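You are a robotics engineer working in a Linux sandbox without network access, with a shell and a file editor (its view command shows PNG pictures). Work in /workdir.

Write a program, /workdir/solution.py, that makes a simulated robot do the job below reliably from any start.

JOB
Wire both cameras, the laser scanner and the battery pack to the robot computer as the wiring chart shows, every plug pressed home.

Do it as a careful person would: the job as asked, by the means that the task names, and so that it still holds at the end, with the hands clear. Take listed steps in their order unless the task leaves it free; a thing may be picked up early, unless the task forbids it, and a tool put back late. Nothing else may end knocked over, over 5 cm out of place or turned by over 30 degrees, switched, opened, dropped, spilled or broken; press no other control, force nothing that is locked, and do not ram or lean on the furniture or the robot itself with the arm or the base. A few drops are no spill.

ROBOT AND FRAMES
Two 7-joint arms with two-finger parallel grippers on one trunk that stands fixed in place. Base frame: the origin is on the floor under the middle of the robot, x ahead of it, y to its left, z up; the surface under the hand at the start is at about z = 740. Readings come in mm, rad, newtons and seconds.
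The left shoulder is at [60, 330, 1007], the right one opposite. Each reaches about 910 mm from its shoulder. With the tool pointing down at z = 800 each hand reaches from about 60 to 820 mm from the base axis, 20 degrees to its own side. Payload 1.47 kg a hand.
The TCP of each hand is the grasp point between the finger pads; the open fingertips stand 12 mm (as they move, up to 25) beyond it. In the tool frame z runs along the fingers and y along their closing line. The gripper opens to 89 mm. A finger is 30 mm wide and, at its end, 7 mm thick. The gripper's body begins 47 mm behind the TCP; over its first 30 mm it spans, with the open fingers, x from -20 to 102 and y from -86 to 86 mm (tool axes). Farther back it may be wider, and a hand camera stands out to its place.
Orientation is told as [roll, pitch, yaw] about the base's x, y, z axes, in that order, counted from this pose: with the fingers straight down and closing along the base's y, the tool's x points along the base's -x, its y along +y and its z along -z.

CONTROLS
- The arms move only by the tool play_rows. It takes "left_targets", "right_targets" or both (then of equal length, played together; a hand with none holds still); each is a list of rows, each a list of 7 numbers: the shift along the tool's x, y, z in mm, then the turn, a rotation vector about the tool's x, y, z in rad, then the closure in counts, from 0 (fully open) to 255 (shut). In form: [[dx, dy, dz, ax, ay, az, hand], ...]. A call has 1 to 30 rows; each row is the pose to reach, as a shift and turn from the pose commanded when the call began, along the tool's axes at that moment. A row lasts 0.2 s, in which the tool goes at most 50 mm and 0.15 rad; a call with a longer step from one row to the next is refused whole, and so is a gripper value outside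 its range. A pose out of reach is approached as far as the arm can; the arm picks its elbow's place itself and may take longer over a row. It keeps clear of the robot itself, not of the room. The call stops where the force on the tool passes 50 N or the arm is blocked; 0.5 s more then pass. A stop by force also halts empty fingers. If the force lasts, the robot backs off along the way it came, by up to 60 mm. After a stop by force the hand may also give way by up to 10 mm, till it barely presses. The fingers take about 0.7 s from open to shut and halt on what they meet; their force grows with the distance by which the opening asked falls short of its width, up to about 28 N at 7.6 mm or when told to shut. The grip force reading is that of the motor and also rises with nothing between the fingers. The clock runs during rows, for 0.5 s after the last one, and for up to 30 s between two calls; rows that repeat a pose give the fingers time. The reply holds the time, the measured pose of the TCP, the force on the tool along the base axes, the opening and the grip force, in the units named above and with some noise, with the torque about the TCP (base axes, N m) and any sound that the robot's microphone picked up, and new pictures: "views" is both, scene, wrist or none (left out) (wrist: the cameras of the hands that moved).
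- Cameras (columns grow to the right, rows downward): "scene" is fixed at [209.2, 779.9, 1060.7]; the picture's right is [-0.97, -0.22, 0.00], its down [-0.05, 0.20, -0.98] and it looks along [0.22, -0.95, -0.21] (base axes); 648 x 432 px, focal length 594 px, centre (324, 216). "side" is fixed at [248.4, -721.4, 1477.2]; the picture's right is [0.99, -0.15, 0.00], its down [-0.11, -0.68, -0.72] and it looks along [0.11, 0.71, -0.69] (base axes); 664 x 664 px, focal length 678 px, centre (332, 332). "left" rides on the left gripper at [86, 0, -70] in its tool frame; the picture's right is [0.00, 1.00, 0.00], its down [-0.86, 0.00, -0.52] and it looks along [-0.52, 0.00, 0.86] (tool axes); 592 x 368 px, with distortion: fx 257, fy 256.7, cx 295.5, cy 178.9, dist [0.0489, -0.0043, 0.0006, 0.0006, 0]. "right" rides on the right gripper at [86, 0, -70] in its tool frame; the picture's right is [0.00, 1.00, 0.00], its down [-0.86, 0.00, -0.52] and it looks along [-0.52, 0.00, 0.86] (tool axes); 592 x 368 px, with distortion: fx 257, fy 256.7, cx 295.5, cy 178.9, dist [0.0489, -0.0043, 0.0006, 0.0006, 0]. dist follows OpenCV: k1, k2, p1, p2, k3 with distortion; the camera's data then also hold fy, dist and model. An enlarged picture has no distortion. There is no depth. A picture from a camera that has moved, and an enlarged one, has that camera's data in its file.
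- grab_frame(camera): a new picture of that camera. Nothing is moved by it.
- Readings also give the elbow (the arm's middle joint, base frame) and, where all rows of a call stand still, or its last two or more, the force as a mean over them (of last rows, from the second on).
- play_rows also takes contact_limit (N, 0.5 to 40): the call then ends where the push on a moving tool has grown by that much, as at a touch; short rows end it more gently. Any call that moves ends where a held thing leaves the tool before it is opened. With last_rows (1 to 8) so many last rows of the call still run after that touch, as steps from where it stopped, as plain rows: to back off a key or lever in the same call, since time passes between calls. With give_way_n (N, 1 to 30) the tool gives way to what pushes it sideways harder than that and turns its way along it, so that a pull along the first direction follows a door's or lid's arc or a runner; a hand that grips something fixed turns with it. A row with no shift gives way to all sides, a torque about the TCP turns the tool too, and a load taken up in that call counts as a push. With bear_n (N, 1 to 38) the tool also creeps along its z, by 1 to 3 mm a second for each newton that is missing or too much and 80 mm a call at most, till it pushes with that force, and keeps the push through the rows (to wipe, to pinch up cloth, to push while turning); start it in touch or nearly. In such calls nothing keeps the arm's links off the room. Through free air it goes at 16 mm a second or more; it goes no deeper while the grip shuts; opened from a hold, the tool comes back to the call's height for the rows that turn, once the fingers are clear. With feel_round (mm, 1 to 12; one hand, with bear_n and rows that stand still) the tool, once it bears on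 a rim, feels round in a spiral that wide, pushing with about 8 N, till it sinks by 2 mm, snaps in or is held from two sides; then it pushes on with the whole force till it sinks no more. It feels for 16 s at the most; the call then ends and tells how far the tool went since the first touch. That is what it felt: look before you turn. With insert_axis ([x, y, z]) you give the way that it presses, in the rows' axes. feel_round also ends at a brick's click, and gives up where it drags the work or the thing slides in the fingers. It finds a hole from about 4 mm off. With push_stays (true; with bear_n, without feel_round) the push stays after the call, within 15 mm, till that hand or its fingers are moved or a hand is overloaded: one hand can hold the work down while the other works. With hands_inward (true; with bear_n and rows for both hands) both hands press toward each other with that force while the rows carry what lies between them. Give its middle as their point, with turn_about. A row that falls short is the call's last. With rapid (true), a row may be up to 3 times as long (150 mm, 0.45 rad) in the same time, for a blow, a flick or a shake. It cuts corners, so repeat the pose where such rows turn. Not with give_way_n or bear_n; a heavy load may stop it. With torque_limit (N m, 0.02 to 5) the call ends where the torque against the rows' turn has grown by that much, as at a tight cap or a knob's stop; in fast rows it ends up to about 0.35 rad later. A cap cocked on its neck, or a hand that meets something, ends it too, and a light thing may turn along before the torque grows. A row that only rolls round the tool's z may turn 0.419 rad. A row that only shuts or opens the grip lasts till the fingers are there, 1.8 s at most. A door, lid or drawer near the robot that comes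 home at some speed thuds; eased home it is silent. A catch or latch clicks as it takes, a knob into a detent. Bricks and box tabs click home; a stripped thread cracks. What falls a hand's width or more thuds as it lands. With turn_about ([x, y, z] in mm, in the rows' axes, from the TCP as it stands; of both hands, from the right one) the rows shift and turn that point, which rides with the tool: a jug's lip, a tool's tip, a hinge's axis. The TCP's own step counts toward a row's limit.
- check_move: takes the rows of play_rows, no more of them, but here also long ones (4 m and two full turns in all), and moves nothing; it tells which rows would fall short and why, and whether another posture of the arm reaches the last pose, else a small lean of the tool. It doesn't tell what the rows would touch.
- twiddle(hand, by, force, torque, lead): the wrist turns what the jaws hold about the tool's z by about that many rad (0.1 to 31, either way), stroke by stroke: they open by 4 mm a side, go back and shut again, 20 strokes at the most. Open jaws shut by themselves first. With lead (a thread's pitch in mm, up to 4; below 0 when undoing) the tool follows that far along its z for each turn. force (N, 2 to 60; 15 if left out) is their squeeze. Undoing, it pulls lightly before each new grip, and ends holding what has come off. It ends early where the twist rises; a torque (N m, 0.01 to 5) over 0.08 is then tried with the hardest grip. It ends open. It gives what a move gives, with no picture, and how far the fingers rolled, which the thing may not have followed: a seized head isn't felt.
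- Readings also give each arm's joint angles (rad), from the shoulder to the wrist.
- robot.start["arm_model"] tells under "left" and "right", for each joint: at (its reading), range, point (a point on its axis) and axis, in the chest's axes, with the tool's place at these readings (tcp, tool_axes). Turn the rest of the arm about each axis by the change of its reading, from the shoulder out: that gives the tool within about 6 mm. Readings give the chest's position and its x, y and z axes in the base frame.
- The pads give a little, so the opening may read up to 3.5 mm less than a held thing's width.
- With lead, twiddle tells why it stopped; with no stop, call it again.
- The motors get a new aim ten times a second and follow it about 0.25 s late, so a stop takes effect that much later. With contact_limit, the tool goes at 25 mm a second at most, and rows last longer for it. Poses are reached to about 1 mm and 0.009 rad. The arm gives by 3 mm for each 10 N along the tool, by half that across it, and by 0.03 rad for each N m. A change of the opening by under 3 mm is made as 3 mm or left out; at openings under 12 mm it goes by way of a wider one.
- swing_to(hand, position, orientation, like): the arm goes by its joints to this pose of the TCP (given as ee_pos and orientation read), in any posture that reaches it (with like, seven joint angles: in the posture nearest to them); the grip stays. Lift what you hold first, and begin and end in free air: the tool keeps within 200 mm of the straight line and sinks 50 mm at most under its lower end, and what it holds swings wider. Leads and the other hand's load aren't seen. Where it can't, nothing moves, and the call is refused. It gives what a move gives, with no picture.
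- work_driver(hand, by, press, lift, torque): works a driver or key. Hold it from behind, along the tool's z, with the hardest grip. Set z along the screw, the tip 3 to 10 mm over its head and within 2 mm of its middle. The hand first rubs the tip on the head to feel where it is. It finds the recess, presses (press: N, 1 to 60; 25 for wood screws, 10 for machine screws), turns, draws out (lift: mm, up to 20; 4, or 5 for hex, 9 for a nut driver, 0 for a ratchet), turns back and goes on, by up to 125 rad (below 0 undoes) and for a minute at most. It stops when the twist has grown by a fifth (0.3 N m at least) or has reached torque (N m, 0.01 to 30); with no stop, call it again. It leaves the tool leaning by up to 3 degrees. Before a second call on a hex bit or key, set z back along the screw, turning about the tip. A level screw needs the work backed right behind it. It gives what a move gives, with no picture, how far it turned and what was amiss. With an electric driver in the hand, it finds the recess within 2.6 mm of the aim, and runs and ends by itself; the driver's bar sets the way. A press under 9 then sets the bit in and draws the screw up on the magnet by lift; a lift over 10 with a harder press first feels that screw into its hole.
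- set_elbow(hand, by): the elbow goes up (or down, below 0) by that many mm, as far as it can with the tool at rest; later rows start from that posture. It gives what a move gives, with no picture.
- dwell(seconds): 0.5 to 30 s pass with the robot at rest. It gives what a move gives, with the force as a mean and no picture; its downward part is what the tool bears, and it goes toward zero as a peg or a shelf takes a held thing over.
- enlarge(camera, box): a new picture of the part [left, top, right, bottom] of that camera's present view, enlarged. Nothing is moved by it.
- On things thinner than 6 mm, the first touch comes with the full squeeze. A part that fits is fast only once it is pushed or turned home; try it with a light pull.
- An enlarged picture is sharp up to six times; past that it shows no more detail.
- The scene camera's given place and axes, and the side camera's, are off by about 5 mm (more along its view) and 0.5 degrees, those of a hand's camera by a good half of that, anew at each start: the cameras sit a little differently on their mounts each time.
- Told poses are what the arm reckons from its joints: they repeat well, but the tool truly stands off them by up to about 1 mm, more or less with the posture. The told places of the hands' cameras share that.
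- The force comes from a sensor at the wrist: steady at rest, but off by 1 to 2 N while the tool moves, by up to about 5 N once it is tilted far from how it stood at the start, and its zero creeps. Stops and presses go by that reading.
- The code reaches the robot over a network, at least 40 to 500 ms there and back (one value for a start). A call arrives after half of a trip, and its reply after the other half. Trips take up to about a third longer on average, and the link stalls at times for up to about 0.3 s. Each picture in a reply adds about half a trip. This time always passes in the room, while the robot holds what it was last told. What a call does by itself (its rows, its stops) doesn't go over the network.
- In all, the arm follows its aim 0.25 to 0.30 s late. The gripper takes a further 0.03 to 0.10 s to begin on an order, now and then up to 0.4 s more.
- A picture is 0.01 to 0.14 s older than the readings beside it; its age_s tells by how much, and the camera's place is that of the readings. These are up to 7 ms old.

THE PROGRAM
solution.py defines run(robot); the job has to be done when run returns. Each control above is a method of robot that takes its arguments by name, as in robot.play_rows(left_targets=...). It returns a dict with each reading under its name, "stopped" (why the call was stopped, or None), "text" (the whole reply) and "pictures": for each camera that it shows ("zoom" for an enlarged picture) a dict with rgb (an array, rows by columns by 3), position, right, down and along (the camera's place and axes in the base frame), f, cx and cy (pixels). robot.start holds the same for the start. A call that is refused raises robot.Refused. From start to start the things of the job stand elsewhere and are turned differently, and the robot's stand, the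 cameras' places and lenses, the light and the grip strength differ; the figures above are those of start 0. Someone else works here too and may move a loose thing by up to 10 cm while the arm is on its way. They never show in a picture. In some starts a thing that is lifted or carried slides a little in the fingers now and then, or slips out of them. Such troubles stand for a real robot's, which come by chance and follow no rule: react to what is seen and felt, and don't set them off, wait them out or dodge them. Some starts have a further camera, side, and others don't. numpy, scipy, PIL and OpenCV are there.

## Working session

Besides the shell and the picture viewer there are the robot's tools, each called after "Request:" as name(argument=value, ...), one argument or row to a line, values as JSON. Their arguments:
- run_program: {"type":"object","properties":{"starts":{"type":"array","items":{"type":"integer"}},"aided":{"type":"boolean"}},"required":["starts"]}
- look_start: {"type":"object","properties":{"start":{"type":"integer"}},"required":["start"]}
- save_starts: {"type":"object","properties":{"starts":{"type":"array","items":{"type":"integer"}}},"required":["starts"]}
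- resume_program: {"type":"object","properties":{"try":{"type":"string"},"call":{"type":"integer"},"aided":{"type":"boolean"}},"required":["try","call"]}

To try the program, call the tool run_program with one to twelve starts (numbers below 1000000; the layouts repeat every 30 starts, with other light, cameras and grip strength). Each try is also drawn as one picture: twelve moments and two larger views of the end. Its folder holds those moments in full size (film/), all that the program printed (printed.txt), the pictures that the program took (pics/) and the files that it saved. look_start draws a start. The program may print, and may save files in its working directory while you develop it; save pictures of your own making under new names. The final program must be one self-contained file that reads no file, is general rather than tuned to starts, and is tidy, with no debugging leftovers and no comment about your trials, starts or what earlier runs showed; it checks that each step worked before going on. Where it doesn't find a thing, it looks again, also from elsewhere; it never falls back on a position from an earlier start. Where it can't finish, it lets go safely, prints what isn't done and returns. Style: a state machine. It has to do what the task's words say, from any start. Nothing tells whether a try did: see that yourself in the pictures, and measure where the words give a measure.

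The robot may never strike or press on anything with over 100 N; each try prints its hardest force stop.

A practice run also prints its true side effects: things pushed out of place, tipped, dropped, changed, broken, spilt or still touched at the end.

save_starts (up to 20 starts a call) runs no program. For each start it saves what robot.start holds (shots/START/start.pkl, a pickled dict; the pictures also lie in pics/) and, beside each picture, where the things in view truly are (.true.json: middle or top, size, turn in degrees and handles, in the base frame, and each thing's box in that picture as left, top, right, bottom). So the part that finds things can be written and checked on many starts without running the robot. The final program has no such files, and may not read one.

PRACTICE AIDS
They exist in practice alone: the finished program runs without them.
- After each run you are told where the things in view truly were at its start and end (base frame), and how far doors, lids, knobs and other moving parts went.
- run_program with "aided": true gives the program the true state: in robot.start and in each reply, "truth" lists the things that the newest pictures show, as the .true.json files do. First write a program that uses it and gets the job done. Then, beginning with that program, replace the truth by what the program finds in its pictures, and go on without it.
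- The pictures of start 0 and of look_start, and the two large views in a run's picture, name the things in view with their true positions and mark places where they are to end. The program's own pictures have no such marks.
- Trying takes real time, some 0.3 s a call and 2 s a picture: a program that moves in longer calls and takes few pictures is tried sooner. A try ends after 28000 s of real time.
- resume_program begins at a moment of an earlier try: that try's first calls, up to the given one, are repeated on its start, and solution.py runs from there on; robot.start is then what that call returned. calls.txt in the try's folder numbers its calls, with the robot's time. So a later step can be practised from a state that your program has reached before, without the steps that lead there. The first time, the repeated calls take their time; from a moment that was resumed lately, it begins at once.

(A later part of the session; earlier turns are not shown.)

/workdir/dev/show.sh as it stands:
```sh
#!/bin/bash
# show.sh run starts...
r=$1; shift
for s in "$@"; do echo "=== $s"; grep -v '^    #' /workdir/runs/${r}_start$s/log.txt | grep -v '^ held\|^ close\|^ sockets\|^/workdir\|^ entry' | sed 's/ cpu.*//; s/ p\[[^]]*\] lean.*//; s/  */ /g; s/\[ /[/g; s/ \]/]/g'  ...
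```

Request:
run_program(
  starts=[14,16,17,18,19,20,21,22],
  aided=true,
)

```text
start 14: the program ran to its end; ended at 580 s after 372 calls; force stops 0; side effects: none; picture: runs/014_start14/film.png
truly, at the start (base frame, mm): green lead middle [444.0, 121.0, 743.0]; green plug middle [460.0, 288.0, 746.0], turned -5.0 degrees; green plug middle [428.0, -46.0, 746.0], turned -5.0 degrees; red lead middle [486.0, 18.0, 743.0]; red plug middle [465.0, 163.0, 746.0], turned 8.0 degrees; red plug middle [505.0, -126.0, 746.0], turned 8.0 degrees; orange lead middle [389.0, 141.0, 743.0]; orange plug middle [401.0, 326.0, 745.0], turned -4.0 degrees; orange plug middle [377.0, -44.0, 745.0], turned -4.0 degrees; purple lead middle [348.0, 66.0, 743.0]; purple plug middle [329.0, 271.0, 745.0], turned 5.0 degrees; purple plug middle [367.0, -138.0, 745.0], turned 5.0 degrees; drive unit middle [388.0, -232.0, 771.0], turned -90.0 degrees; battery middle [495.0, -230.0, 751.0], turned -86.0 degrees; drive unit middle [388.0, -318.0, 771.0], turned -90.0 degrees; motor board middle [495.0, -310.0, 751.0], turned -93.0 degrees
truly, at the end (base frame, mm): green lead middle [592.0, 183.0, 874.0]; green plug middle [561.0, 250.0, 791.0], turned 90.0 degrees; green plug middle [575.0, 104.0, 801.0], turned -90.0 degrees; red lead middle [576.0, 37.0, 880.0]; red plug middle [575.0, 68.0, 802.0], turned 90.0 degrees; red plug middle [565.0, -6.0, 796.0], turned -91.0 degrees; orange lead middle [566.0, 258.0, 833.0]; orange plug middle [588.0, 328.0, 803.0], turned 89.0 degrees; orange plug middle [574.0, 140.0, 803.0], turned -90.0 degrees; purple lead middle [604.0, 52.0, 883.0]; purple plug middle [575.0, 176.0, 803.0], turned 91.0 degrees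; purple plug middle [589.0, -83.0, 803.0], turned -90.0 degrees; drive unit middle [388.0, -232.0, 771.0], turned -90.0 degrees; battery middle [495.0, -230.0, 751.0], turned -86.0 degrees; drive unit middle [388.0, -318.0, 771.0], turned -90.0 degrees; motor board middle [495.0, -310.0, 751.0], turned -93.0 degrees
All eight plugs are home.

start 16: the program ran to its end; ended at 581 s after 411 calls; force stops 0; side effects: none; picture: runs/014_start16/film.png
truly, at the start (base frame, mm): green lead middle [409.0, 87.0, 743.0]; green plug middle [387.0, 253.0, 746.0], turned 7.0 degrees; green plug middle [430.0, -79.0, 746.0], turned 7.0 degrees; red lead middle [489.0, 36.0, 743.0]; red plug middle [505.0, 181.0, 746.0], turned -7.0 degrees; red plug middle [472.0, -108.0, 746.0], turned -7.0 degrees; orange lead middle [414.0, -68.0, 743.0]; orange plug middle [380.0, 115.0, 745.0], turned 10.0 degrees; orange plug middle [447.0, -250.0, 745.0], turned 10.0 degrees; purple lead middle [327.0, 26.0, 743.0]; purple plug middle [313.0, 231.0, 745.0], turned 4.0 degrees; purple plug middle [342.0, -179.0, 745.0], turned 4.0 degrees; drive unit middle [388.0, -332.0, 771.0], turned -90.0 degrees; battery middle [495.0, -330.0, 751.0], turned -86.0 degrees; drive unit middle [388.0, -418.0, 771.0], turned -90.0 degrees; wiring chart middle [790.0, 51.0, 873.0], turned -94.0 degrees
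truly, at the end (base frame, mm): green lead middle [576.0, 68.0, 879.0]; green plug middle [561.0, 150.0, 791.0], turned 90.0 degrees; green plug middle [575.0, 4.0, 801.0], turned -90.0 degrees; red lead middle [572.0, -80.0, 876.0]; red plug middle [565.0, -106.0, 796.0], turned 98.0 degrees; red plug middle [575.0, -32.0, 802.0], turned -90.0 degrees; orange lead middle [581.0, 143.0, 891.0]; orange plug middle [588.0, 227.0, 803.0], turned 91.0 degrees; orange plug middle [575.0, 40.0, 803.0], turned -90.0 degrees; purple lead middle [584.0, -64.0, 887.0]; purple plug middle [575.0, 76.0, 803.0], turned 90.0 degrees; purple plug middle [589.0, -183.0, 803.0], turned -90.0 degrees; drive unit middle [388.0, -332.0, 771.0], turned -90.0 degrees; battery middle [495.0, -330.0, 751.0], turned -86.0 degrees; drive unit middle [388.0, -418.0, 771.0], turned -90.0 degrees; motor board middle [495.0, -410.0, 751.0], turned -93.0 degrees
take: the red plug is not seen in the hand
take: the fingers have too little of the orange plug
All eight plugs are home.

start 17: the program ran to its end; ended at 893 s after 673 calls; force stops 0; side effects: none; picture: runs/014_start17/film.png
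truly, at the start (base frame, mm): green lead middle [439.0, 34.0, 744.0]; green plug middle [428.0, 201.0, 746.0], turned 3.0 degrees; green plug middle [450.0, -133.0, 746.0], turned 3.0 degrees; red lead middle [442.0, 166.0, 743.0]; red plug middle [470.0, 309.0, 746.0], turned -11.0 degrees; red plug middle [414.0, 23.0, 746.0], turned -10.0 degrees; orange lead middle [391.0, 138.0, 743.0]; orange plug middle [386.0, 323.0, 745.0], turned 1.0 degrees; orange plug middle [396.0, -48.0, 745.0], turned 1.0 degrees; purple lead middle [350.0, 146.0, 743.0]; purple plug middle [351.0, 352.0, 745.0], turned 0.0 degrees; purple plug middle [350.0, -59.0, 745.0], turned 0.0 degrees; drive unit middle [388.0, -232.0, 771.0], turned -90.0 degrees; battery middle [495.0, -230.0, 751.0], turned -86.0 degrees; drive unit middle [388.0, -318.0, 771.0], turned -90.0 degrees; motor board middle [495.0, -310.0, 751.0], turned -93.0 degrees
truly, at the end (base frame, mm): green lead middle [580.0, 170.0, 879.0]; green plug middle [561.0, 250.0, 791.0], turned 90.0 degrees; green plug middle [575.0, 104.0, 800.0], turned -91.0 degrees; red lead middle [571.0, 19.0, 876.0]; red plug middle [565.0, -6.0, 796.0], turned 89.0 degrees; red plug middle [574.0, 68.0, 802.0], turned -90.0 degrees; orange lead middle [579.0, 194.0, 825.0]; orange plug middle [575.0, 140.0, 803.0], turned 90.0 degrees; orange plug middle [588.0, 325.0, 803.0], turned -90.0 degrees; purple lead middle [589.0, 38.0, 888.0]; purple plug middle [574.0, 176.0, 803.0], turned 90.0 degrees; purple plug middle [589.0, -83.0, 803.0], turned -90.0 degrees; drive unit middle [388.0, -232.0, 771.0], turned -90.0 degrees; battery middle [495.0, -230.0, 751.0], turned -86.0 degrees; drive unit middle [388.0, -318.0,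 771.0], turned -90.0 degrees; motor board middle [495.0, -310.0, 751.0], turned -93.0 degrees
carry: the left arm finds no way
take: the green plug is not seen in the hand
carry: the right arm finds no way
carry: the right arm finds no way
take: the green plug is not in the hand
All eight plugs are home.

start 18: the program ran to its end; ended at 531 s after 389 calls; force stops 0; side effects: none; picture: runs/014_start18/film.png
truly, at the start (base frame, mm): green lead middle [339.0, -66.0, 743.0]; green plug middle [358.0, 100.0, 746.0], turned -6.0 degrees; green plug middle [321.0, -232.0, 746.0], turned -6.0 degrees; red lead middle [389.0, 52.0, 743.0]; red plug middle [390.0, 198.0, 746.0], turned -1.0 degrees; red plug middle [385.0, -93.0, 746.0], turned -1.0 degrees; orange lead middle [290.0, -11.0, 743.0]; orange plug middle [294.0, 175.0, 745.0], turned -1.0 degrees; orange plug middle [285.0, -196.0, 745.0], turned -1.0 degrees; purple lead middle [258.0, 45.0, 743.0]; purple plug middle [266.0, 250.0, 745.0], turned -2.0 degrees; purple plug middle [250.0, -161.0, 745.0], turned -2.0 degrees; drive unit middle [287.0, -332.0, 771.0], turned -90.0 degrees; battery middle [395.0, -330.0, 751.0], turned -86.0 degrees; drive unit middle [287.0, -418.0, 771.0], turned -90.0 degrees; motor board middle [395.0, -410.0, 751.0], turned -93.0 degrees
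truly, at the end (base frame, mm): green lead middle [481.0, 70.0, 878.0]; green plug middle [461.0, 150.0, 791.0], turned 90.0 degrees; green plug middle [475.0, 4.0, 801.0], turned -89.0 degrees; red lead middle [470.0, -68.0, 878.0]; red plug middle [465.0, -106.0, 796.0], turned 149.0 degrees; red plug middle [475.0, -32.0, 802.0], turned -91.0 degrees; orange lead middle [490.0, 145.0, 888.0]; orange plug middle [489.0, 227.0, 803.0], turned 90.0 degrees; orange plug middle [475.0, 40.0, 803.0], turned -90.0 degrees; purple lead middle [479.0, -71.0, 863.0]; purple plug middle [475.0, 76.0, 803.0], turned 90.0 degrees; purple plug middle [489.0, -183.0, 803.0], turned -90.0 degrees; drive unit middle [287.0, -332.0, 771.0], turned -90.0 degrees; battery middle [395.0, -330.0, 751.0], turned -86.0 degrees; drive unit middle [287.0, -418.0, 771.0], turned -90.0 degrees; motor board middle [395.0, -410.0, 751.0], turned -93.0 degrees
All eight plugs are home.

start 19: the program ran to its end; ended at 476 s after 378 calls; force stops 0; side effects: none; picture: runs/014_start19/film.png
truly, at the start (base frame, mm): green lead middle [401.0, -10.0, 745.0]; green plug middle [417.0, 156.0, 746.0], turned -5.0 degrees; green plug middle [409.0, -177.0, 746.0], turned 14.0 degrees; red lead middle [475.0, 16.0, 743.0]; red plug middle [490.0, 161.0, 746.0], turned -6.0 degrees; red plug middle [458.0, -129.0, 746.0], turned -6.0 degrees; orange lead middle [415.0, -113.0, 743.0]; orange plug middle [394.0, 70.0, 745.0], turned -6.0 degrees; orange plug middle [451.0, -295.0, 745.0], turned 8.0 degrees; purple lead middle [358.0, -82.0, 743.0]; purple plug middle [355.0, 123.0, 745.0], turned 1.0 degrees; purple plug middle [361.0, -288.0, 745.0], turned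 1.0 degrees; drive unit middle [388.0, -382.0, 771.0], turned -90.0 degrees; battery middle [495.0, -380.0, 751.0], turned -86.0 degrees; drive unit middle [388.0, -468.0, 771.0], turned -90.0 degrees; motor board middle [495.0, -460.0, 751.0], turned -93.0 degrees
truly, at the end (base frame, mm): green lead middle [593.0, 32.0, 874.0]; green plug middle [561.0, 100.0, 791.0], turned 89.0 degrees; green plug middle [575.0, -46.0, 801.0], turned -90.0 degrees; red lead middle [578.0, -126.0, 876.0]; red plug middle [565.0, -156.0, 796.0], turned 58.0 degrees; red plug middle [575.0, -82.0, 802.0], turned -89.0 degrees; orange lead middle [595.0, 99.0, 885.0]; orange plug middle [589.0, 177.0, 803.0], turned 90.0 degrees; orange plug middle [575.0, -10.0, 803.0], turned -90.0 degrees; purple lead middle [612.0, -99.0, 874.0]; purple plug middle [575.0, 26.0, 803.0], turned 90.0 degrees; purple plug middle [589.0, -233.0, 803.0], turned -90.0 degrees; drive unit middle [388.0, -382.0, 771.0], turned -90.0 degrees; battery middle [495.0, -380.0, 751.0], turned -86.0 degrees; drive unit middle [388.0, -468.0, 771.0], turned -90.0 degrees; motor board middle [495.0, -460.0, 751.0], turned -93.0 degrees
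All eight plugs are home.

start 20: the program ran to its end; ended at 498 s after 362 calls; force stops 0; side effects: none; picture: runs/014_start20/film.png
truly, at the start (base frame, mm): green lead middle [417.0, 32.0, 743.0]; green plug middle [391.0, 197.0, 746.0], turned 9.0 degrees; green plug middle [443.0, -134.0, 746.0], turned 9.0 degrees; red lead middle [498.0, -10.0, 743.0]; red plug middle [502.0, 135.0, 746.0], turned -2.0 degrees; red plug middle [494.0, -156.0, 746.0], turned -2.0 degrees; orange lead middle [401.0, -85.0, 743.0]; orange plug middle [353.0, 94.0, 745.0], turned 19.0 degrees; orange plug middle [427.0, -268.0, 745.0], turned 4.0 degrees; purple lead middle [324.0, -82.0, 743.0]; purple plug middle [315.0, 124.0, 745.0], turned 3.0 degrees; purple plug middle [333.0, -287.0, 745.0], turned 3.0 degrees; drive unit middle [387.0, -382.0, 771.0], turned -90.0 degrees; battery middle [495.0, -380.0, 751.0], turned -86.0 degrees; drive unit middle [387.0, -468.0, 771.0], turned -90.0 degrees
truly, at the end (base frame, mm): green lead middle [580.0, 18.0, 878.0]; green plug middle [561.0, 100.0, 791.0], turned 90.0 degrees; green plug middle [575.0, -46.0, 801.0], turned -90.0 degrees; red lead middle [579.0, -125.0, 876.0]; red plug middle [565.0, -156.0, 796.0], turned 66.0 degrees; red plug middle [575.0, -82.0, 802.0], turned -89.0 degrees; orange lead middle [587.0, 95.0, 890.0]; orange plug middle [589.0, 177.0, 803.0], turned 90.0 degrees; orange plug middle [575.0, -10.0, 803.0], turned -90.0 degrees; purple lead middle [568.0, -101.0, 853.0]; purple plug middle [575.0, 26.0, 803.0], turned 90.0 degrees; purple plug middle [589.0, -233.0, 803.0], turned -90.0 degrees; drive unit middle [387.0, -382.0, 771.0], turned -90.0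 degrees; battery middle [495.0, -380.0, 751.0], turned -86.0 degrees; drive unit middle [387.0, -468.0, 771.0], turned -90.0 degrees; motor board middle [495.0, -460.0, 751.0], turned -93.0 degrees
All eight plugs are home.

start 21: the program ran to its end; ended at 670 s after 535 calls; force stops 0; side effects: none; picture: runs/014_start21/film.png
truly, at the start (base frame, mm): green lead middle [328.0, 110.0, 743.0]; green plug middle [322.0, 277.0, 746.0], turned 0.0 degrees; green plug middle [338.0, -57.0, 746.0], turned 5.0 degrees; red lead middle [399.0, 67.0, 743.0]; red plug middle [389.0, 212.0, 746.0], turned 3.0 degrees; red plug middle [407.0, -79.0, 746.0], turned 4.0 degrees; orange lead middle [316.0, 1.0, 743.0]; orange plug middle [289.0, 185.0, 745.0], turned 8.0 degrees; orange plug middle [342.0, -183.0, 745.0], turned 8.0 degrees; purple lead middle [261.0, -12.0, 743.0]; purple plug middle [228.0, 191.0, 745.0], turned 9.0 degrees; purple plug middle [294.0, -215.0, 745.0], turned 9.0 degrees; battery middle [395.0, -280.0, 751.0], turned -86.0 degrees; drive unit middle [288.0, -282.0, 771.0], turned -90.0 degrees; top deck middle [505.0, -320.0, 748.0], turned -88.0 degrees; wiring chart middle [754.0, 8.0, 873.0], turned -89.0 degrees
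truly, at the end (base frame, mm): green lead middle [475.0, 118.0, 880.0]; green plug middle [461.0, 200.0, 791.0], turned 89.0 degrees; green plug middle [475.0, 54.0, 801.0], turned -91.0 degrees; red lead middle [467.0, -23.0, 879.0]; red plug middle [475.0, 18.0, 802.0], turned 91.0 degrees; red plug middle [465.0, -56.0, 797.0], turned 150.0 degrees; orange lead middle [476.0, 189.0, 892.0]; orange plug middle [489.0, 277.0, 803.0], turned 91.0 degrees; orange plug middle [475.0, 90.0, 803.0], turned -90.0 degrees; purple lead middle [464.0, 3.0, 826.0]; purple plug middle [475.0, 126.0, 803.0], turned 90.0 degrees; purple plug middle [489.0, -133.0, 803.0], turned -89.0 degrees; drive unit middle [288.0, -282.0, 771.0], turned -90.0 degrees; battery middle [395.0, -280.0, 751.0], turned -86.0 degrees; drive unit middle [288.0, -368.0, 771.0], turned -90.0 degrees; motor board middle [395.0, -360.0, 751.0], turned -93.0 degrees
carry: the left arm finds no way
carry: the left arm finds no way
All eight plugs are home.

start 22: the program ran to its end; ended at 596 s after 367 calls; force stops 0; side effects: none; picture: runs/014_start22/film.png
truly, at the start (base frame, mm): green lead middle [487.0, 56.0, 743.0]; green plug middle [469.0, 222.0, 746.0], turned 6.0 degrees; green plug middle [504.0, -111.0, 746.0], turned 6.0 degrees; red lead middle [553.0, -87.0, 743.0]; red plug middle [546.0, 59.0, 746.0], turned 3.0 degrees; red plug middle [559.0, -232.0, 746.0], turned 3.0 degrees; orange lead middle [420.0, -63.0, 743.0]; orange plug middle [432.0, 122.0, 745.0], turned -4.0 degrees; orange plug middle [408.0, -248.0, 745.0], turned -4.0 degrees; purple lead middle [373.0, 47.0, 743.0]; purple plug middle [375.0, 253.0, 745.0], turned 0.0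 degrees; purple plug middle [371.0, -158.0, 745.0], turned 0.0 degrees; drive unit middle [437.0, -332.0, 771.0], turned -90.0 degrees; battery middle [545.0, -330.0, 751.0], turned -86.0 degrees; drive unit middle [437.0, -418.0, 771.0], turned -90.0 degrees; motor board middle [545.0, -410.0, 751.0], turned -93.0 degrees
truly, at the end (base frame, mm): green lead middle [633.0, 82.0, 879.0]; green plug middle [611.0, 150.0, 791.0], turned 90.0 degrees; green plug middle [625.0, 4.0, 801.0], turned -89.0 degrees; red lead middle [632.0, -61.0, 877.0]; red plug middle [624.0, -32.0, 802.0], turned 120.0 degrees; red plug middle [615.0, -106.0, 796.0], turned -121.0 degrees; orange lead middle [637.0, 143.0, 890.0]; orange plug middle [639.0, 227.0, 802.0], turned 90.0 degrees; orange plug middle [625.0, 40.0, 803.0], turned -90.0 degrees; purple lead middle [636.0, -63.0, 887.0]; purple plug middle [625.0, 76.0, 803.0], turned 90.0 degrees; purple plug middle [639.0, -183.0, 803.0], turned -90.0 degrees; drive unit middle [437.0, -332.0, 771.0], turned -90.0 degrees; battery middle [545.0, -330.0, 751.0], turned -86.0 degrees; drive unit middle [437.0, -418.0, 771.0], turned -90.0 degrees; motor board middle [545.0, -410.0, 751.0], turned -93.0 degrees
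All eight plugs are home.
```

```bash
cd /workdir; dev/show.sh 014 17 21 | grep -v '^ standing' | cut -c1-150; grep -h '^real' runs/014_*/log.txt | cut -c1-150
```

```text
=== 17
 plug orange p[-187.7 199.7 745.2] d[-3 100 2] roll-2 [0.44, 0.65] d001
 plug orange p[-178.3 -170.6 745.4] d[2 -100 1] roll0 [0.83, 0.73] d003
#34 TASK orange CAM B right y200 plan7.9 grasp2.3 (1, 35)
 press 1 MISS at [0.4 0.2 2.4] 1.8@3 1.9@6 1.8@8 1.7@11 end [0. 0.1] [0. -0.5]
 press 2 MISS at [0.8 0.5 2.9] 1.8@3 1.7@5 1.8@8 1.6@10 end [0.9 -0.2] [-0.2 -0.5]
 press 3 SNAP at [-0.8 -0.2 2.2] 2.3@1 3.3@4 4.0@6 4.5@8 5.6@10 6.1@12 6.7@14 10.9@11 end [-1.8 -0.] [-2.6 -2.3]
 plug orange p[-158.9 -173.1 744.7] d[-87 -49 0] roll0 [0.95, 0.93] d008
#84 TASK orange LEFT left y-173 plan10.6 grasp4.4 (1, 45)
 press 1 MISS at [0.6 0.1 2.2] 2.0@4 1.9@8 1.9@11 end [0.6 -0.1] [-0.8 0.3]
 press 2 MISS at [1. -0.4 2.4] 1.9@3 1.8@7 1.8@10 end [1. 0.1] [-0.3 0.2]
 press 3 MISS at [-1.3 0. 2.9] 2.0@3 2.1@7 2.0@10 end [-1.1 -0.] [-0.9 0.6]
 press 4 MISS at [-0.1 0.8 2.6] 2.0@4 2.0@8 1.9@11 end [0.6 0.9] [0.8 0.5]
 press 5 MISS at [0.1 -1. 2.6] 2.0@3 2.0@7 1.9@11 end [0.3 -1.2] [0.6 0.9]
 press 6 MISS at [0.4 -0.4 2.5] 2.0@4 2.0@7 2.0@11 end [0.8 -0.2] [1. 1.2]
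 press 7 MISS at [2.6 -0.9 2.6] 1.9@4 1.9@6 1.9@11 end [3.2 -0.2] [1.6 0.5]
 press 8 MISS at [-2.5 -0.3 2.7] 2.1@3 2.0@7 2.0@11 end [-1.3 -0.] [1. 0.6]
 press 9 MISS at [-0.7 -1.6 2.7] 2.0@4 2.0@7 2.0@10 end [-1. -0.9] [-0.4 0.5]
 press 10 MISS at [1.7 0.1 1.9] 1.9@4 1.9@7 1.9@11 end [2.2 0.8] [1.3 0.4]
 press 11 MISS at [-0.6 1. 1.9] 2.0@4 2.0@8 2.0@11 end [-0.2 0.6] [1.2 0.6]
 press 12 MISS at [2. -2. 2.5] 2.0@4 2.0@7 2.0@11 end [2.2 -1.3] [1.3 0.7]
 press 13 SNAP at [-2.8 -0.1 2.5] 2.7@2 4.0@5 4.7@9 5.7@10 6.4@13 6.7@16 11.2@14 end [-3.4 -0.3] [-0.7 0.7]
 plug purple p[-224.4 -182.1 745.8] d[0 -100 0] roll-0 [0.84, 0.74] d015
 plug purple p[-223.2 228. 745.6] d[0 100 0] roll0 [0.07, 0.33] d017
#193 TASK purple CAM A right y228 plan8.5 grasp2.9 (1, 45)
 press 1 SNAP at [-0.2 -0.2 2.8] 2.1@1 3.2@4 3.7@6 4.1@7 5.5@10 6.1@12 6.5@14 6.8@16 10.9@14 end [-0.4 -0.5] [-1.5 -1.5]
 plug purple p[-205.1 -165.5 745.4] d[-88 -47 0] roll-1 [0.91, 0.93] d022
#231 TASK purple RIGHT right y-166 plan4.8 grasp0.1 (-1, 72)
 press 1 SNAP at [0.4 0.2 2.7] 2.0@3 3.1@6 4.7@8 4.9@10 5.6@13 10.0@8 end [-0.4 -0.1] [-2.5 -1.8]
 plug green p[-145.7 76. 746.3] d[-5 100 -1] roll0 [0.84, 0.92] d027
 plug green p[-125.3 -253.5 746.3] d[6 -100 -1] roll0 [0.76, 0.97] d029
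#273 TASK green LASER right y76 plan9.3 grasp1.2 (-1, 80)
 press 1 SNAP at [0.1 0.5 2.6] 2.4@1 3.4@3 4.8@5 7.4@4 8.3@7 8.7@9 9.0@11 9.4@12 9.7@14 14.2@12 end [-0. -0.2] [-1.8 -1.8]
 plug green p[-92.8 -109.7 751.7] d[-43 -87 -24] roll91 [0.9, 0.82] d036
#322 TASK green NET left y-110 plan11.9 grasp2.5 (1, 35)
!! carry: the left arm finds no way
#339 DONE lay_down
 plug green p[-95.9 -116.4 751.5] d[-43 -87 -24] roll91 [0.94, 0.9] d040
#349 TASK green NET left y-116 plan13.1 grasp5.5 (1, 35)
 fail d043 [[0.38]] true-est[0.6 1.8 -1.3]
!! take: the green plug is not seen in the hand
#362 DONE lay_down
 plug green p[-96.2 -117.1 751.1] d[-43 -88 -21] roll91 [0.93, 0.89] d044
#371 TASK green NET right y-117 plan13.9 grasp6.5 (-1, 72)
!! carry: the right arm finds no way
#386 DONE lay_down
 plug green p[-96.2 -119.4 751.3] d[-36 -90 -25] roll93 [0.89, 0.74] d048
#397 TASK green NET right y-119 plan11.6 grasp6.7 (1, 55)
!! carry: the right arm finds no way
#410 DONE lay_down
 plug red p[-105.2 185.5 746.2] d[19 98 1] roll-3 [0.48, 0.68] d052
 plug red p[-160.6 -99.9 745.9] d[-19 -98 -1] roll3 [0.82, 0.8] d054
#421 TASK red 12 V right y-100 plan6.0 grasp0.9 (-1, 72)
 press 1 SNAP at [-0. 0.2 2.7] 1.9@3 2.8@5 3.5@8 4.8@9 5.2@11 6.0@14 10.2@10 end [0.6 -0.1] [-3.1 -2.6]
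 plug red p[-80.9 130.1 753.5] d[-58 65 -50] roll15 [0.79, 0.91] d059
#462 TASK red BATT left y130 plan4.5 grasp2.6 (1, 35)
 press 1 SNAP at [-0.2 -0.3 2.9] 2.3@1 3.2@4 4.3@6 5.3@7 6.0@10 6.4@12 7.0@14 11.3@12 end [-0. -0.5] [-1.3 1.3]
 plug green p[-96.9 -121.4 751.3] d[-35 -91 -22] roll90 [0.79, 0.73] d064
#499 TASK green NONE
 plug green p[-96.1 -121.4 751.6] d[-35 -91 -21] roll90 [0.58, 0.48] d066
#512 TASK green NONE
#512 TASK green None left y-121 plan2.5 grasp0.0 ()
#512 DONE search
#519 DONE fetch
#523 DONE lay_down
 plug green p[-191.5 72.2 746.5] d[-93 37 0] roll1 [0.84, 0.79] d068
#532 TASK green NET left y72 plan5.6 grasp0.0 (-1, 72)
!! take: the green plug is not in the hand
 plug green p[-189. 61.4 746.1] d[-95 32 0] roll2 [0.84, 0.79] d071
#554 TASK green NET left y61 plan7.2 grasp3.0 (-1, 72)
 press 1 SNAP at [0.3 0.4 2.9] 2.9@-0 4.0@2 5.5@4 5.9@6 8.7@7 9.8@10 10.0@12 10.5@15 13.4@13 end [0.1 -0.4] [-1.4 0.6]
INSPECT home ['12 V', 'BATT', 'CAM A', 'CAM B', 'LASER', 'LEFT', 'RIGHT']
#609 TASK green NONE
#622 TASK green NET STANDING left y-18 plan11.2 grasp6.1 (1, 45)
#622 DONE search
 press 0 push_home at [-1.6 1.1 -14.1] end [-1.6 1.1] [1.5 -2.3]
 PUSH_HOME True
 press 0 release at [-2.6 1.6 -13.1] 13.2@10 13.3@14 13.3@17 13.4@20 13.3@24 13.4@26 13.4@32 13.5@35 end [-4.6 1.8] [1.9 -2.1]
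INSPECT home ['12 V', 'BATT', 'CAM A', 'CAM B', 'LASER', 'LEFT', 'NET', 'RIGHT']
!! All eight plugs are home.
real 1418
=== 21
 plug red p[-86.5 140.4 746.2] d[-6 100 0] roll-2 [0.79, 0.85] d001
 plug red p[-69.1 -150.3 746.3] d[7 -100 -1] roll2 [0.54, 0.38] d003
#35 TASK red 12 V right y-150 plan19.7 grasp13.8 (-1, 80)
 plug green p[-153.4 203.5 746.3] d[-1 100 1] roll0 [0.81, 0.88] d005
 plug green p[-137.5 -127.3 746.6] d[9 -100 1] roll1 [0.55, 0.39] d007
#39 TASK green LASER right y203 plan6.6 grasp1.1 (1, 45)
 press 1 SNAP at [-0.3 -0.2 2.8] 2.7@1 3.6@4 4.3@6 7.2@6 7.9@9 8.3@10 8.9@13 13.2@10 end [-0.9 0.] [-1.7 -1.7]
 plug green p[-108.8 -103.9 749.2] d[-71 -69 -17] roll7 [0.86, 0.88] d012
#78 TASK green NET left y-104 plan2.9 grasp0.0 (1, 55)
 press 1 SNAP at [0.5 0. 2.2] 1.6@2 3.3@5 6.0@5 7.0@8 7.8@12 8.3@15 12.3@11 end [-1.5 0.1] [-2.5 0.7]
 plug red p[-68.3 -150.4 746.1] d[7 -100 -1] roll2 [0.69, 0.57] d017
 plug red p[-86.1 140.4 745.7] d[-6 100 0] roll-2 [0.83, 0.88] d019
#116 TASK red 12 V right y-150 plan19.7 grasp13.8 (-1, 80)
 plug orange p[-132.7 -254.4 745.4] d[14 -99 1] roll-0 [0.63, 0.41] d021
 plug orange p[-185.4 112.7 745.] d[-14 99 0] roll0 [0.68, 0.78] d023
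#120 TASK orange CAM B right y-254 plan6.3 grasp0.1 (-1, 72)
 press 1 SNAP at [0.2 0. 2.4] 1.5@4 2.1@6 3.5@9 3.8@11 4.1@14 8.4@10 end [-0.1 0.2] [-2.2 -2.6]
 plug orange p[-198.2 142.9 745.1] d[-100 0 0] roll-1 [0.97, 0.98] d028
#161 TASK orange LEFT left y143 plan22.6 grasp2.9 (1, 45)
 press 1 SNAP at [-0.2 0.3 1.9] 1.6@3 2.7@6 2.9@9 4.3@12 4.8@16 5.3@19 9.4@14 end [-0.8 -0.3] [-2.9 0.2]
 plug red p[-68.9 -150.6 747.] d[7 -100 0] roll3 [0.88, 0.87] d033
 plug red p[-86.5 140.1 746.3] d[-6 100 0] roll-2 [0.98, 0.97] d035
#201 TASK red 12 V right y140 plan4.3 grasp0.7 (-1, 80)
 press 1 SNAP at [-0.3 0. 2.6] 2.2@4 3.0@6 3.9@7 4.8@10 5.5@13 9.5@10 end [0.7 -0.1] [-2.3 -3.2]
 plug red p[-53.6 -206.3 751.9] d[-73 -57 -38] roll1 [0.92, 0.88] d040
#237 TASK red BATT left y-206 plan47.1 grasp44.4 (1, 45)
 plug red p[-52.5 -205.9 751.7] d[-73 -57 -38] roll-3 [0.94, 0.86] d042
#251 TASK red BATT left y-206 plan48.6 grasp45.8 (1, 45)
#251 TASK red None left y-156 plan1.5 grasp0.0 ()
#251 DONE search
#259 DONE fetch
#262 DONE lay_down
 plug red p[-185.3 -55.4 746.9] d[-94 32 -10] roll-0 [0.89, 0.83] d044
#271 TASK red BATT right y-55 plan3.5 grasp0.0 (-1, 72)
 press 1 SNAP at [0. -0.4 2.5] 0.8@7 2.1@9 2.8@12 7.4@8 end [1.2 0.1] [-0.9 -1.5]
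 plug purple p[-247.2 119.2 745.8] d[-16 99 1] roll0 [0.35, 0.58] d049
 plug purple p[-181. -285.5 747.1] d[17 -99 1] roll4 [0.43, 0.32] d051
#308 TASK purple RIGHT right y-285 plan18.0 grasp3.4 (1, 45)
 press 1 SNAP at [0.7 -0.1 2.5] 1.8@3 3.3@5 4.3@7 4.7@10 5.8@13 9.6@10 end [0.2 0.3] [-3.5 -1.]
 plug purple p[-78.6 105. 748.9] d[-10 100 0] roll90 [0.53, 0.67] d056
#349 TASK purple NONE
 plug purple p[-78.6 105.3 747.5] d[-10 100 0] roll90 [0.52, 0.89] d058
#363 TASK purple NONE
#363 TASK purple None left y105 plan4.5 grasp0.0 ()
#363 DONE search
#372 DONE fetch
#376 DONE lay_down
 plug purple p[-237.1 -143.7 748.9] d[-98 -21 -2] roll89 [0.7, 0.74] d060
#386 TASK purple CAM A left y-144 plan34.5 grasp4.5 (1, 35)
 plug purple p[-236.7 -142.7 748.8] d[-98 -21 -2] roll90 [0.66, 0.49] d062
#399 TASK purple CAM A left y-143 plan34.8 grasp4.6 (1, 35)
#399 TASK purple None left y-143 plan1.8 grasp0.0 ()
#399 DONE search
#406 DONE fetch
#409 DONE lay_down
 plug purple p[-238.8 -146. 748.9] d[-95 -32 -3] roll89 [0.69, 0.68] d064
#419 TASK purple CAM A left y-146 plan34.1 grasp4.5 (1, 35)
 plug purple p[-238.1 -146.3 749.1] d[-95 -32 -3] roll90 [0.66, 0.43] d066
#432 TASK purple CAM A left y-146 plan34.4 grasp4.5 (1, 35)
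#432 DONE search
!! carry: the left arm finds no way
#450 DONE lay_down
 plug purple p[-239.3 -149.2 749.1] d[-94 -33 -4] roll90 [0.71, 0.68] d070
#459 TASK purple CAM A left y-149 plan34.7 grasp7.5 (1, 35)
!! carry: the left arm finds no way
#472 DONE lay_down
 plug purple p[-245.4 -139.6 745.1] d[-88 -48 0] roll-1 [0.69, 0.56] d074
#481 TASK purple CAM A right y-140 plan4.8 grasp0.1 (-1, 72)
 press 1 SNAP at [0. -0.4 3.2] 2.1@3 3.1@5 3.7@8 4.6@9 5.0@11 6.1@15 10.2@12 end [-0.4 0.2] [-1.3 -1.8]
INSPECT home ['12 V', 'BATT', 'CAM A', 'CAM B', 'LASER', 'LEFT', 'NET', 'RIGHT']
!! All eight plugs are home.
real 1077
real 865 cpu 30 {'play_rows': [158, 414.9], 'swing_to': [106, 265.8], 'enlarge': [96, 138.1], 'dwell': [12, 14.6]}
real 863 cpu 38 {'play_rows': [184, 425.7], 'swing_to': [105, 245.1], 'enlarge': [108, 137.3], 'dwell': [14, 13.8]}
real 1418 cpu 58 {'play_rows': [325, 824.7], 'swing_to': [166, 328.2], 'enlarge': [161, 186.9], 'dwell': [21, 19.1]}
real 793 cpu 34 {'play_rows': [158, 372.3], 'swing_to': [121, 250.3], 'enlarge': [98, 120.8], 'dwell': [12, 12.3]}
real 763 cpu 33 {'play_rows': [174, 386.4], 'swing_to': [92, 211.0], 'enlarge': [100, 116.7], 'dwell': [12, 12.0]}
real 769 cpu 26 {'play_rows': [156, 374.8], 'swing_to': [98, 222.1], 'enlarge': [96, 129.6], 'dwell': [12, 12.7]}
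real 1077 cpu 58 {'play_rows': [204, 505.6], 'swing_to': [166, 331.1], 'enlarge': [144, 158.4], 'dwell': [21, 20.1]}
real 867 cpu 30 {'play_rows': [162, 426.4], 'swing_to': [97, 250.5], 'enlarge': [96, 142.9], 'dwell': [12, 15.3]}
```

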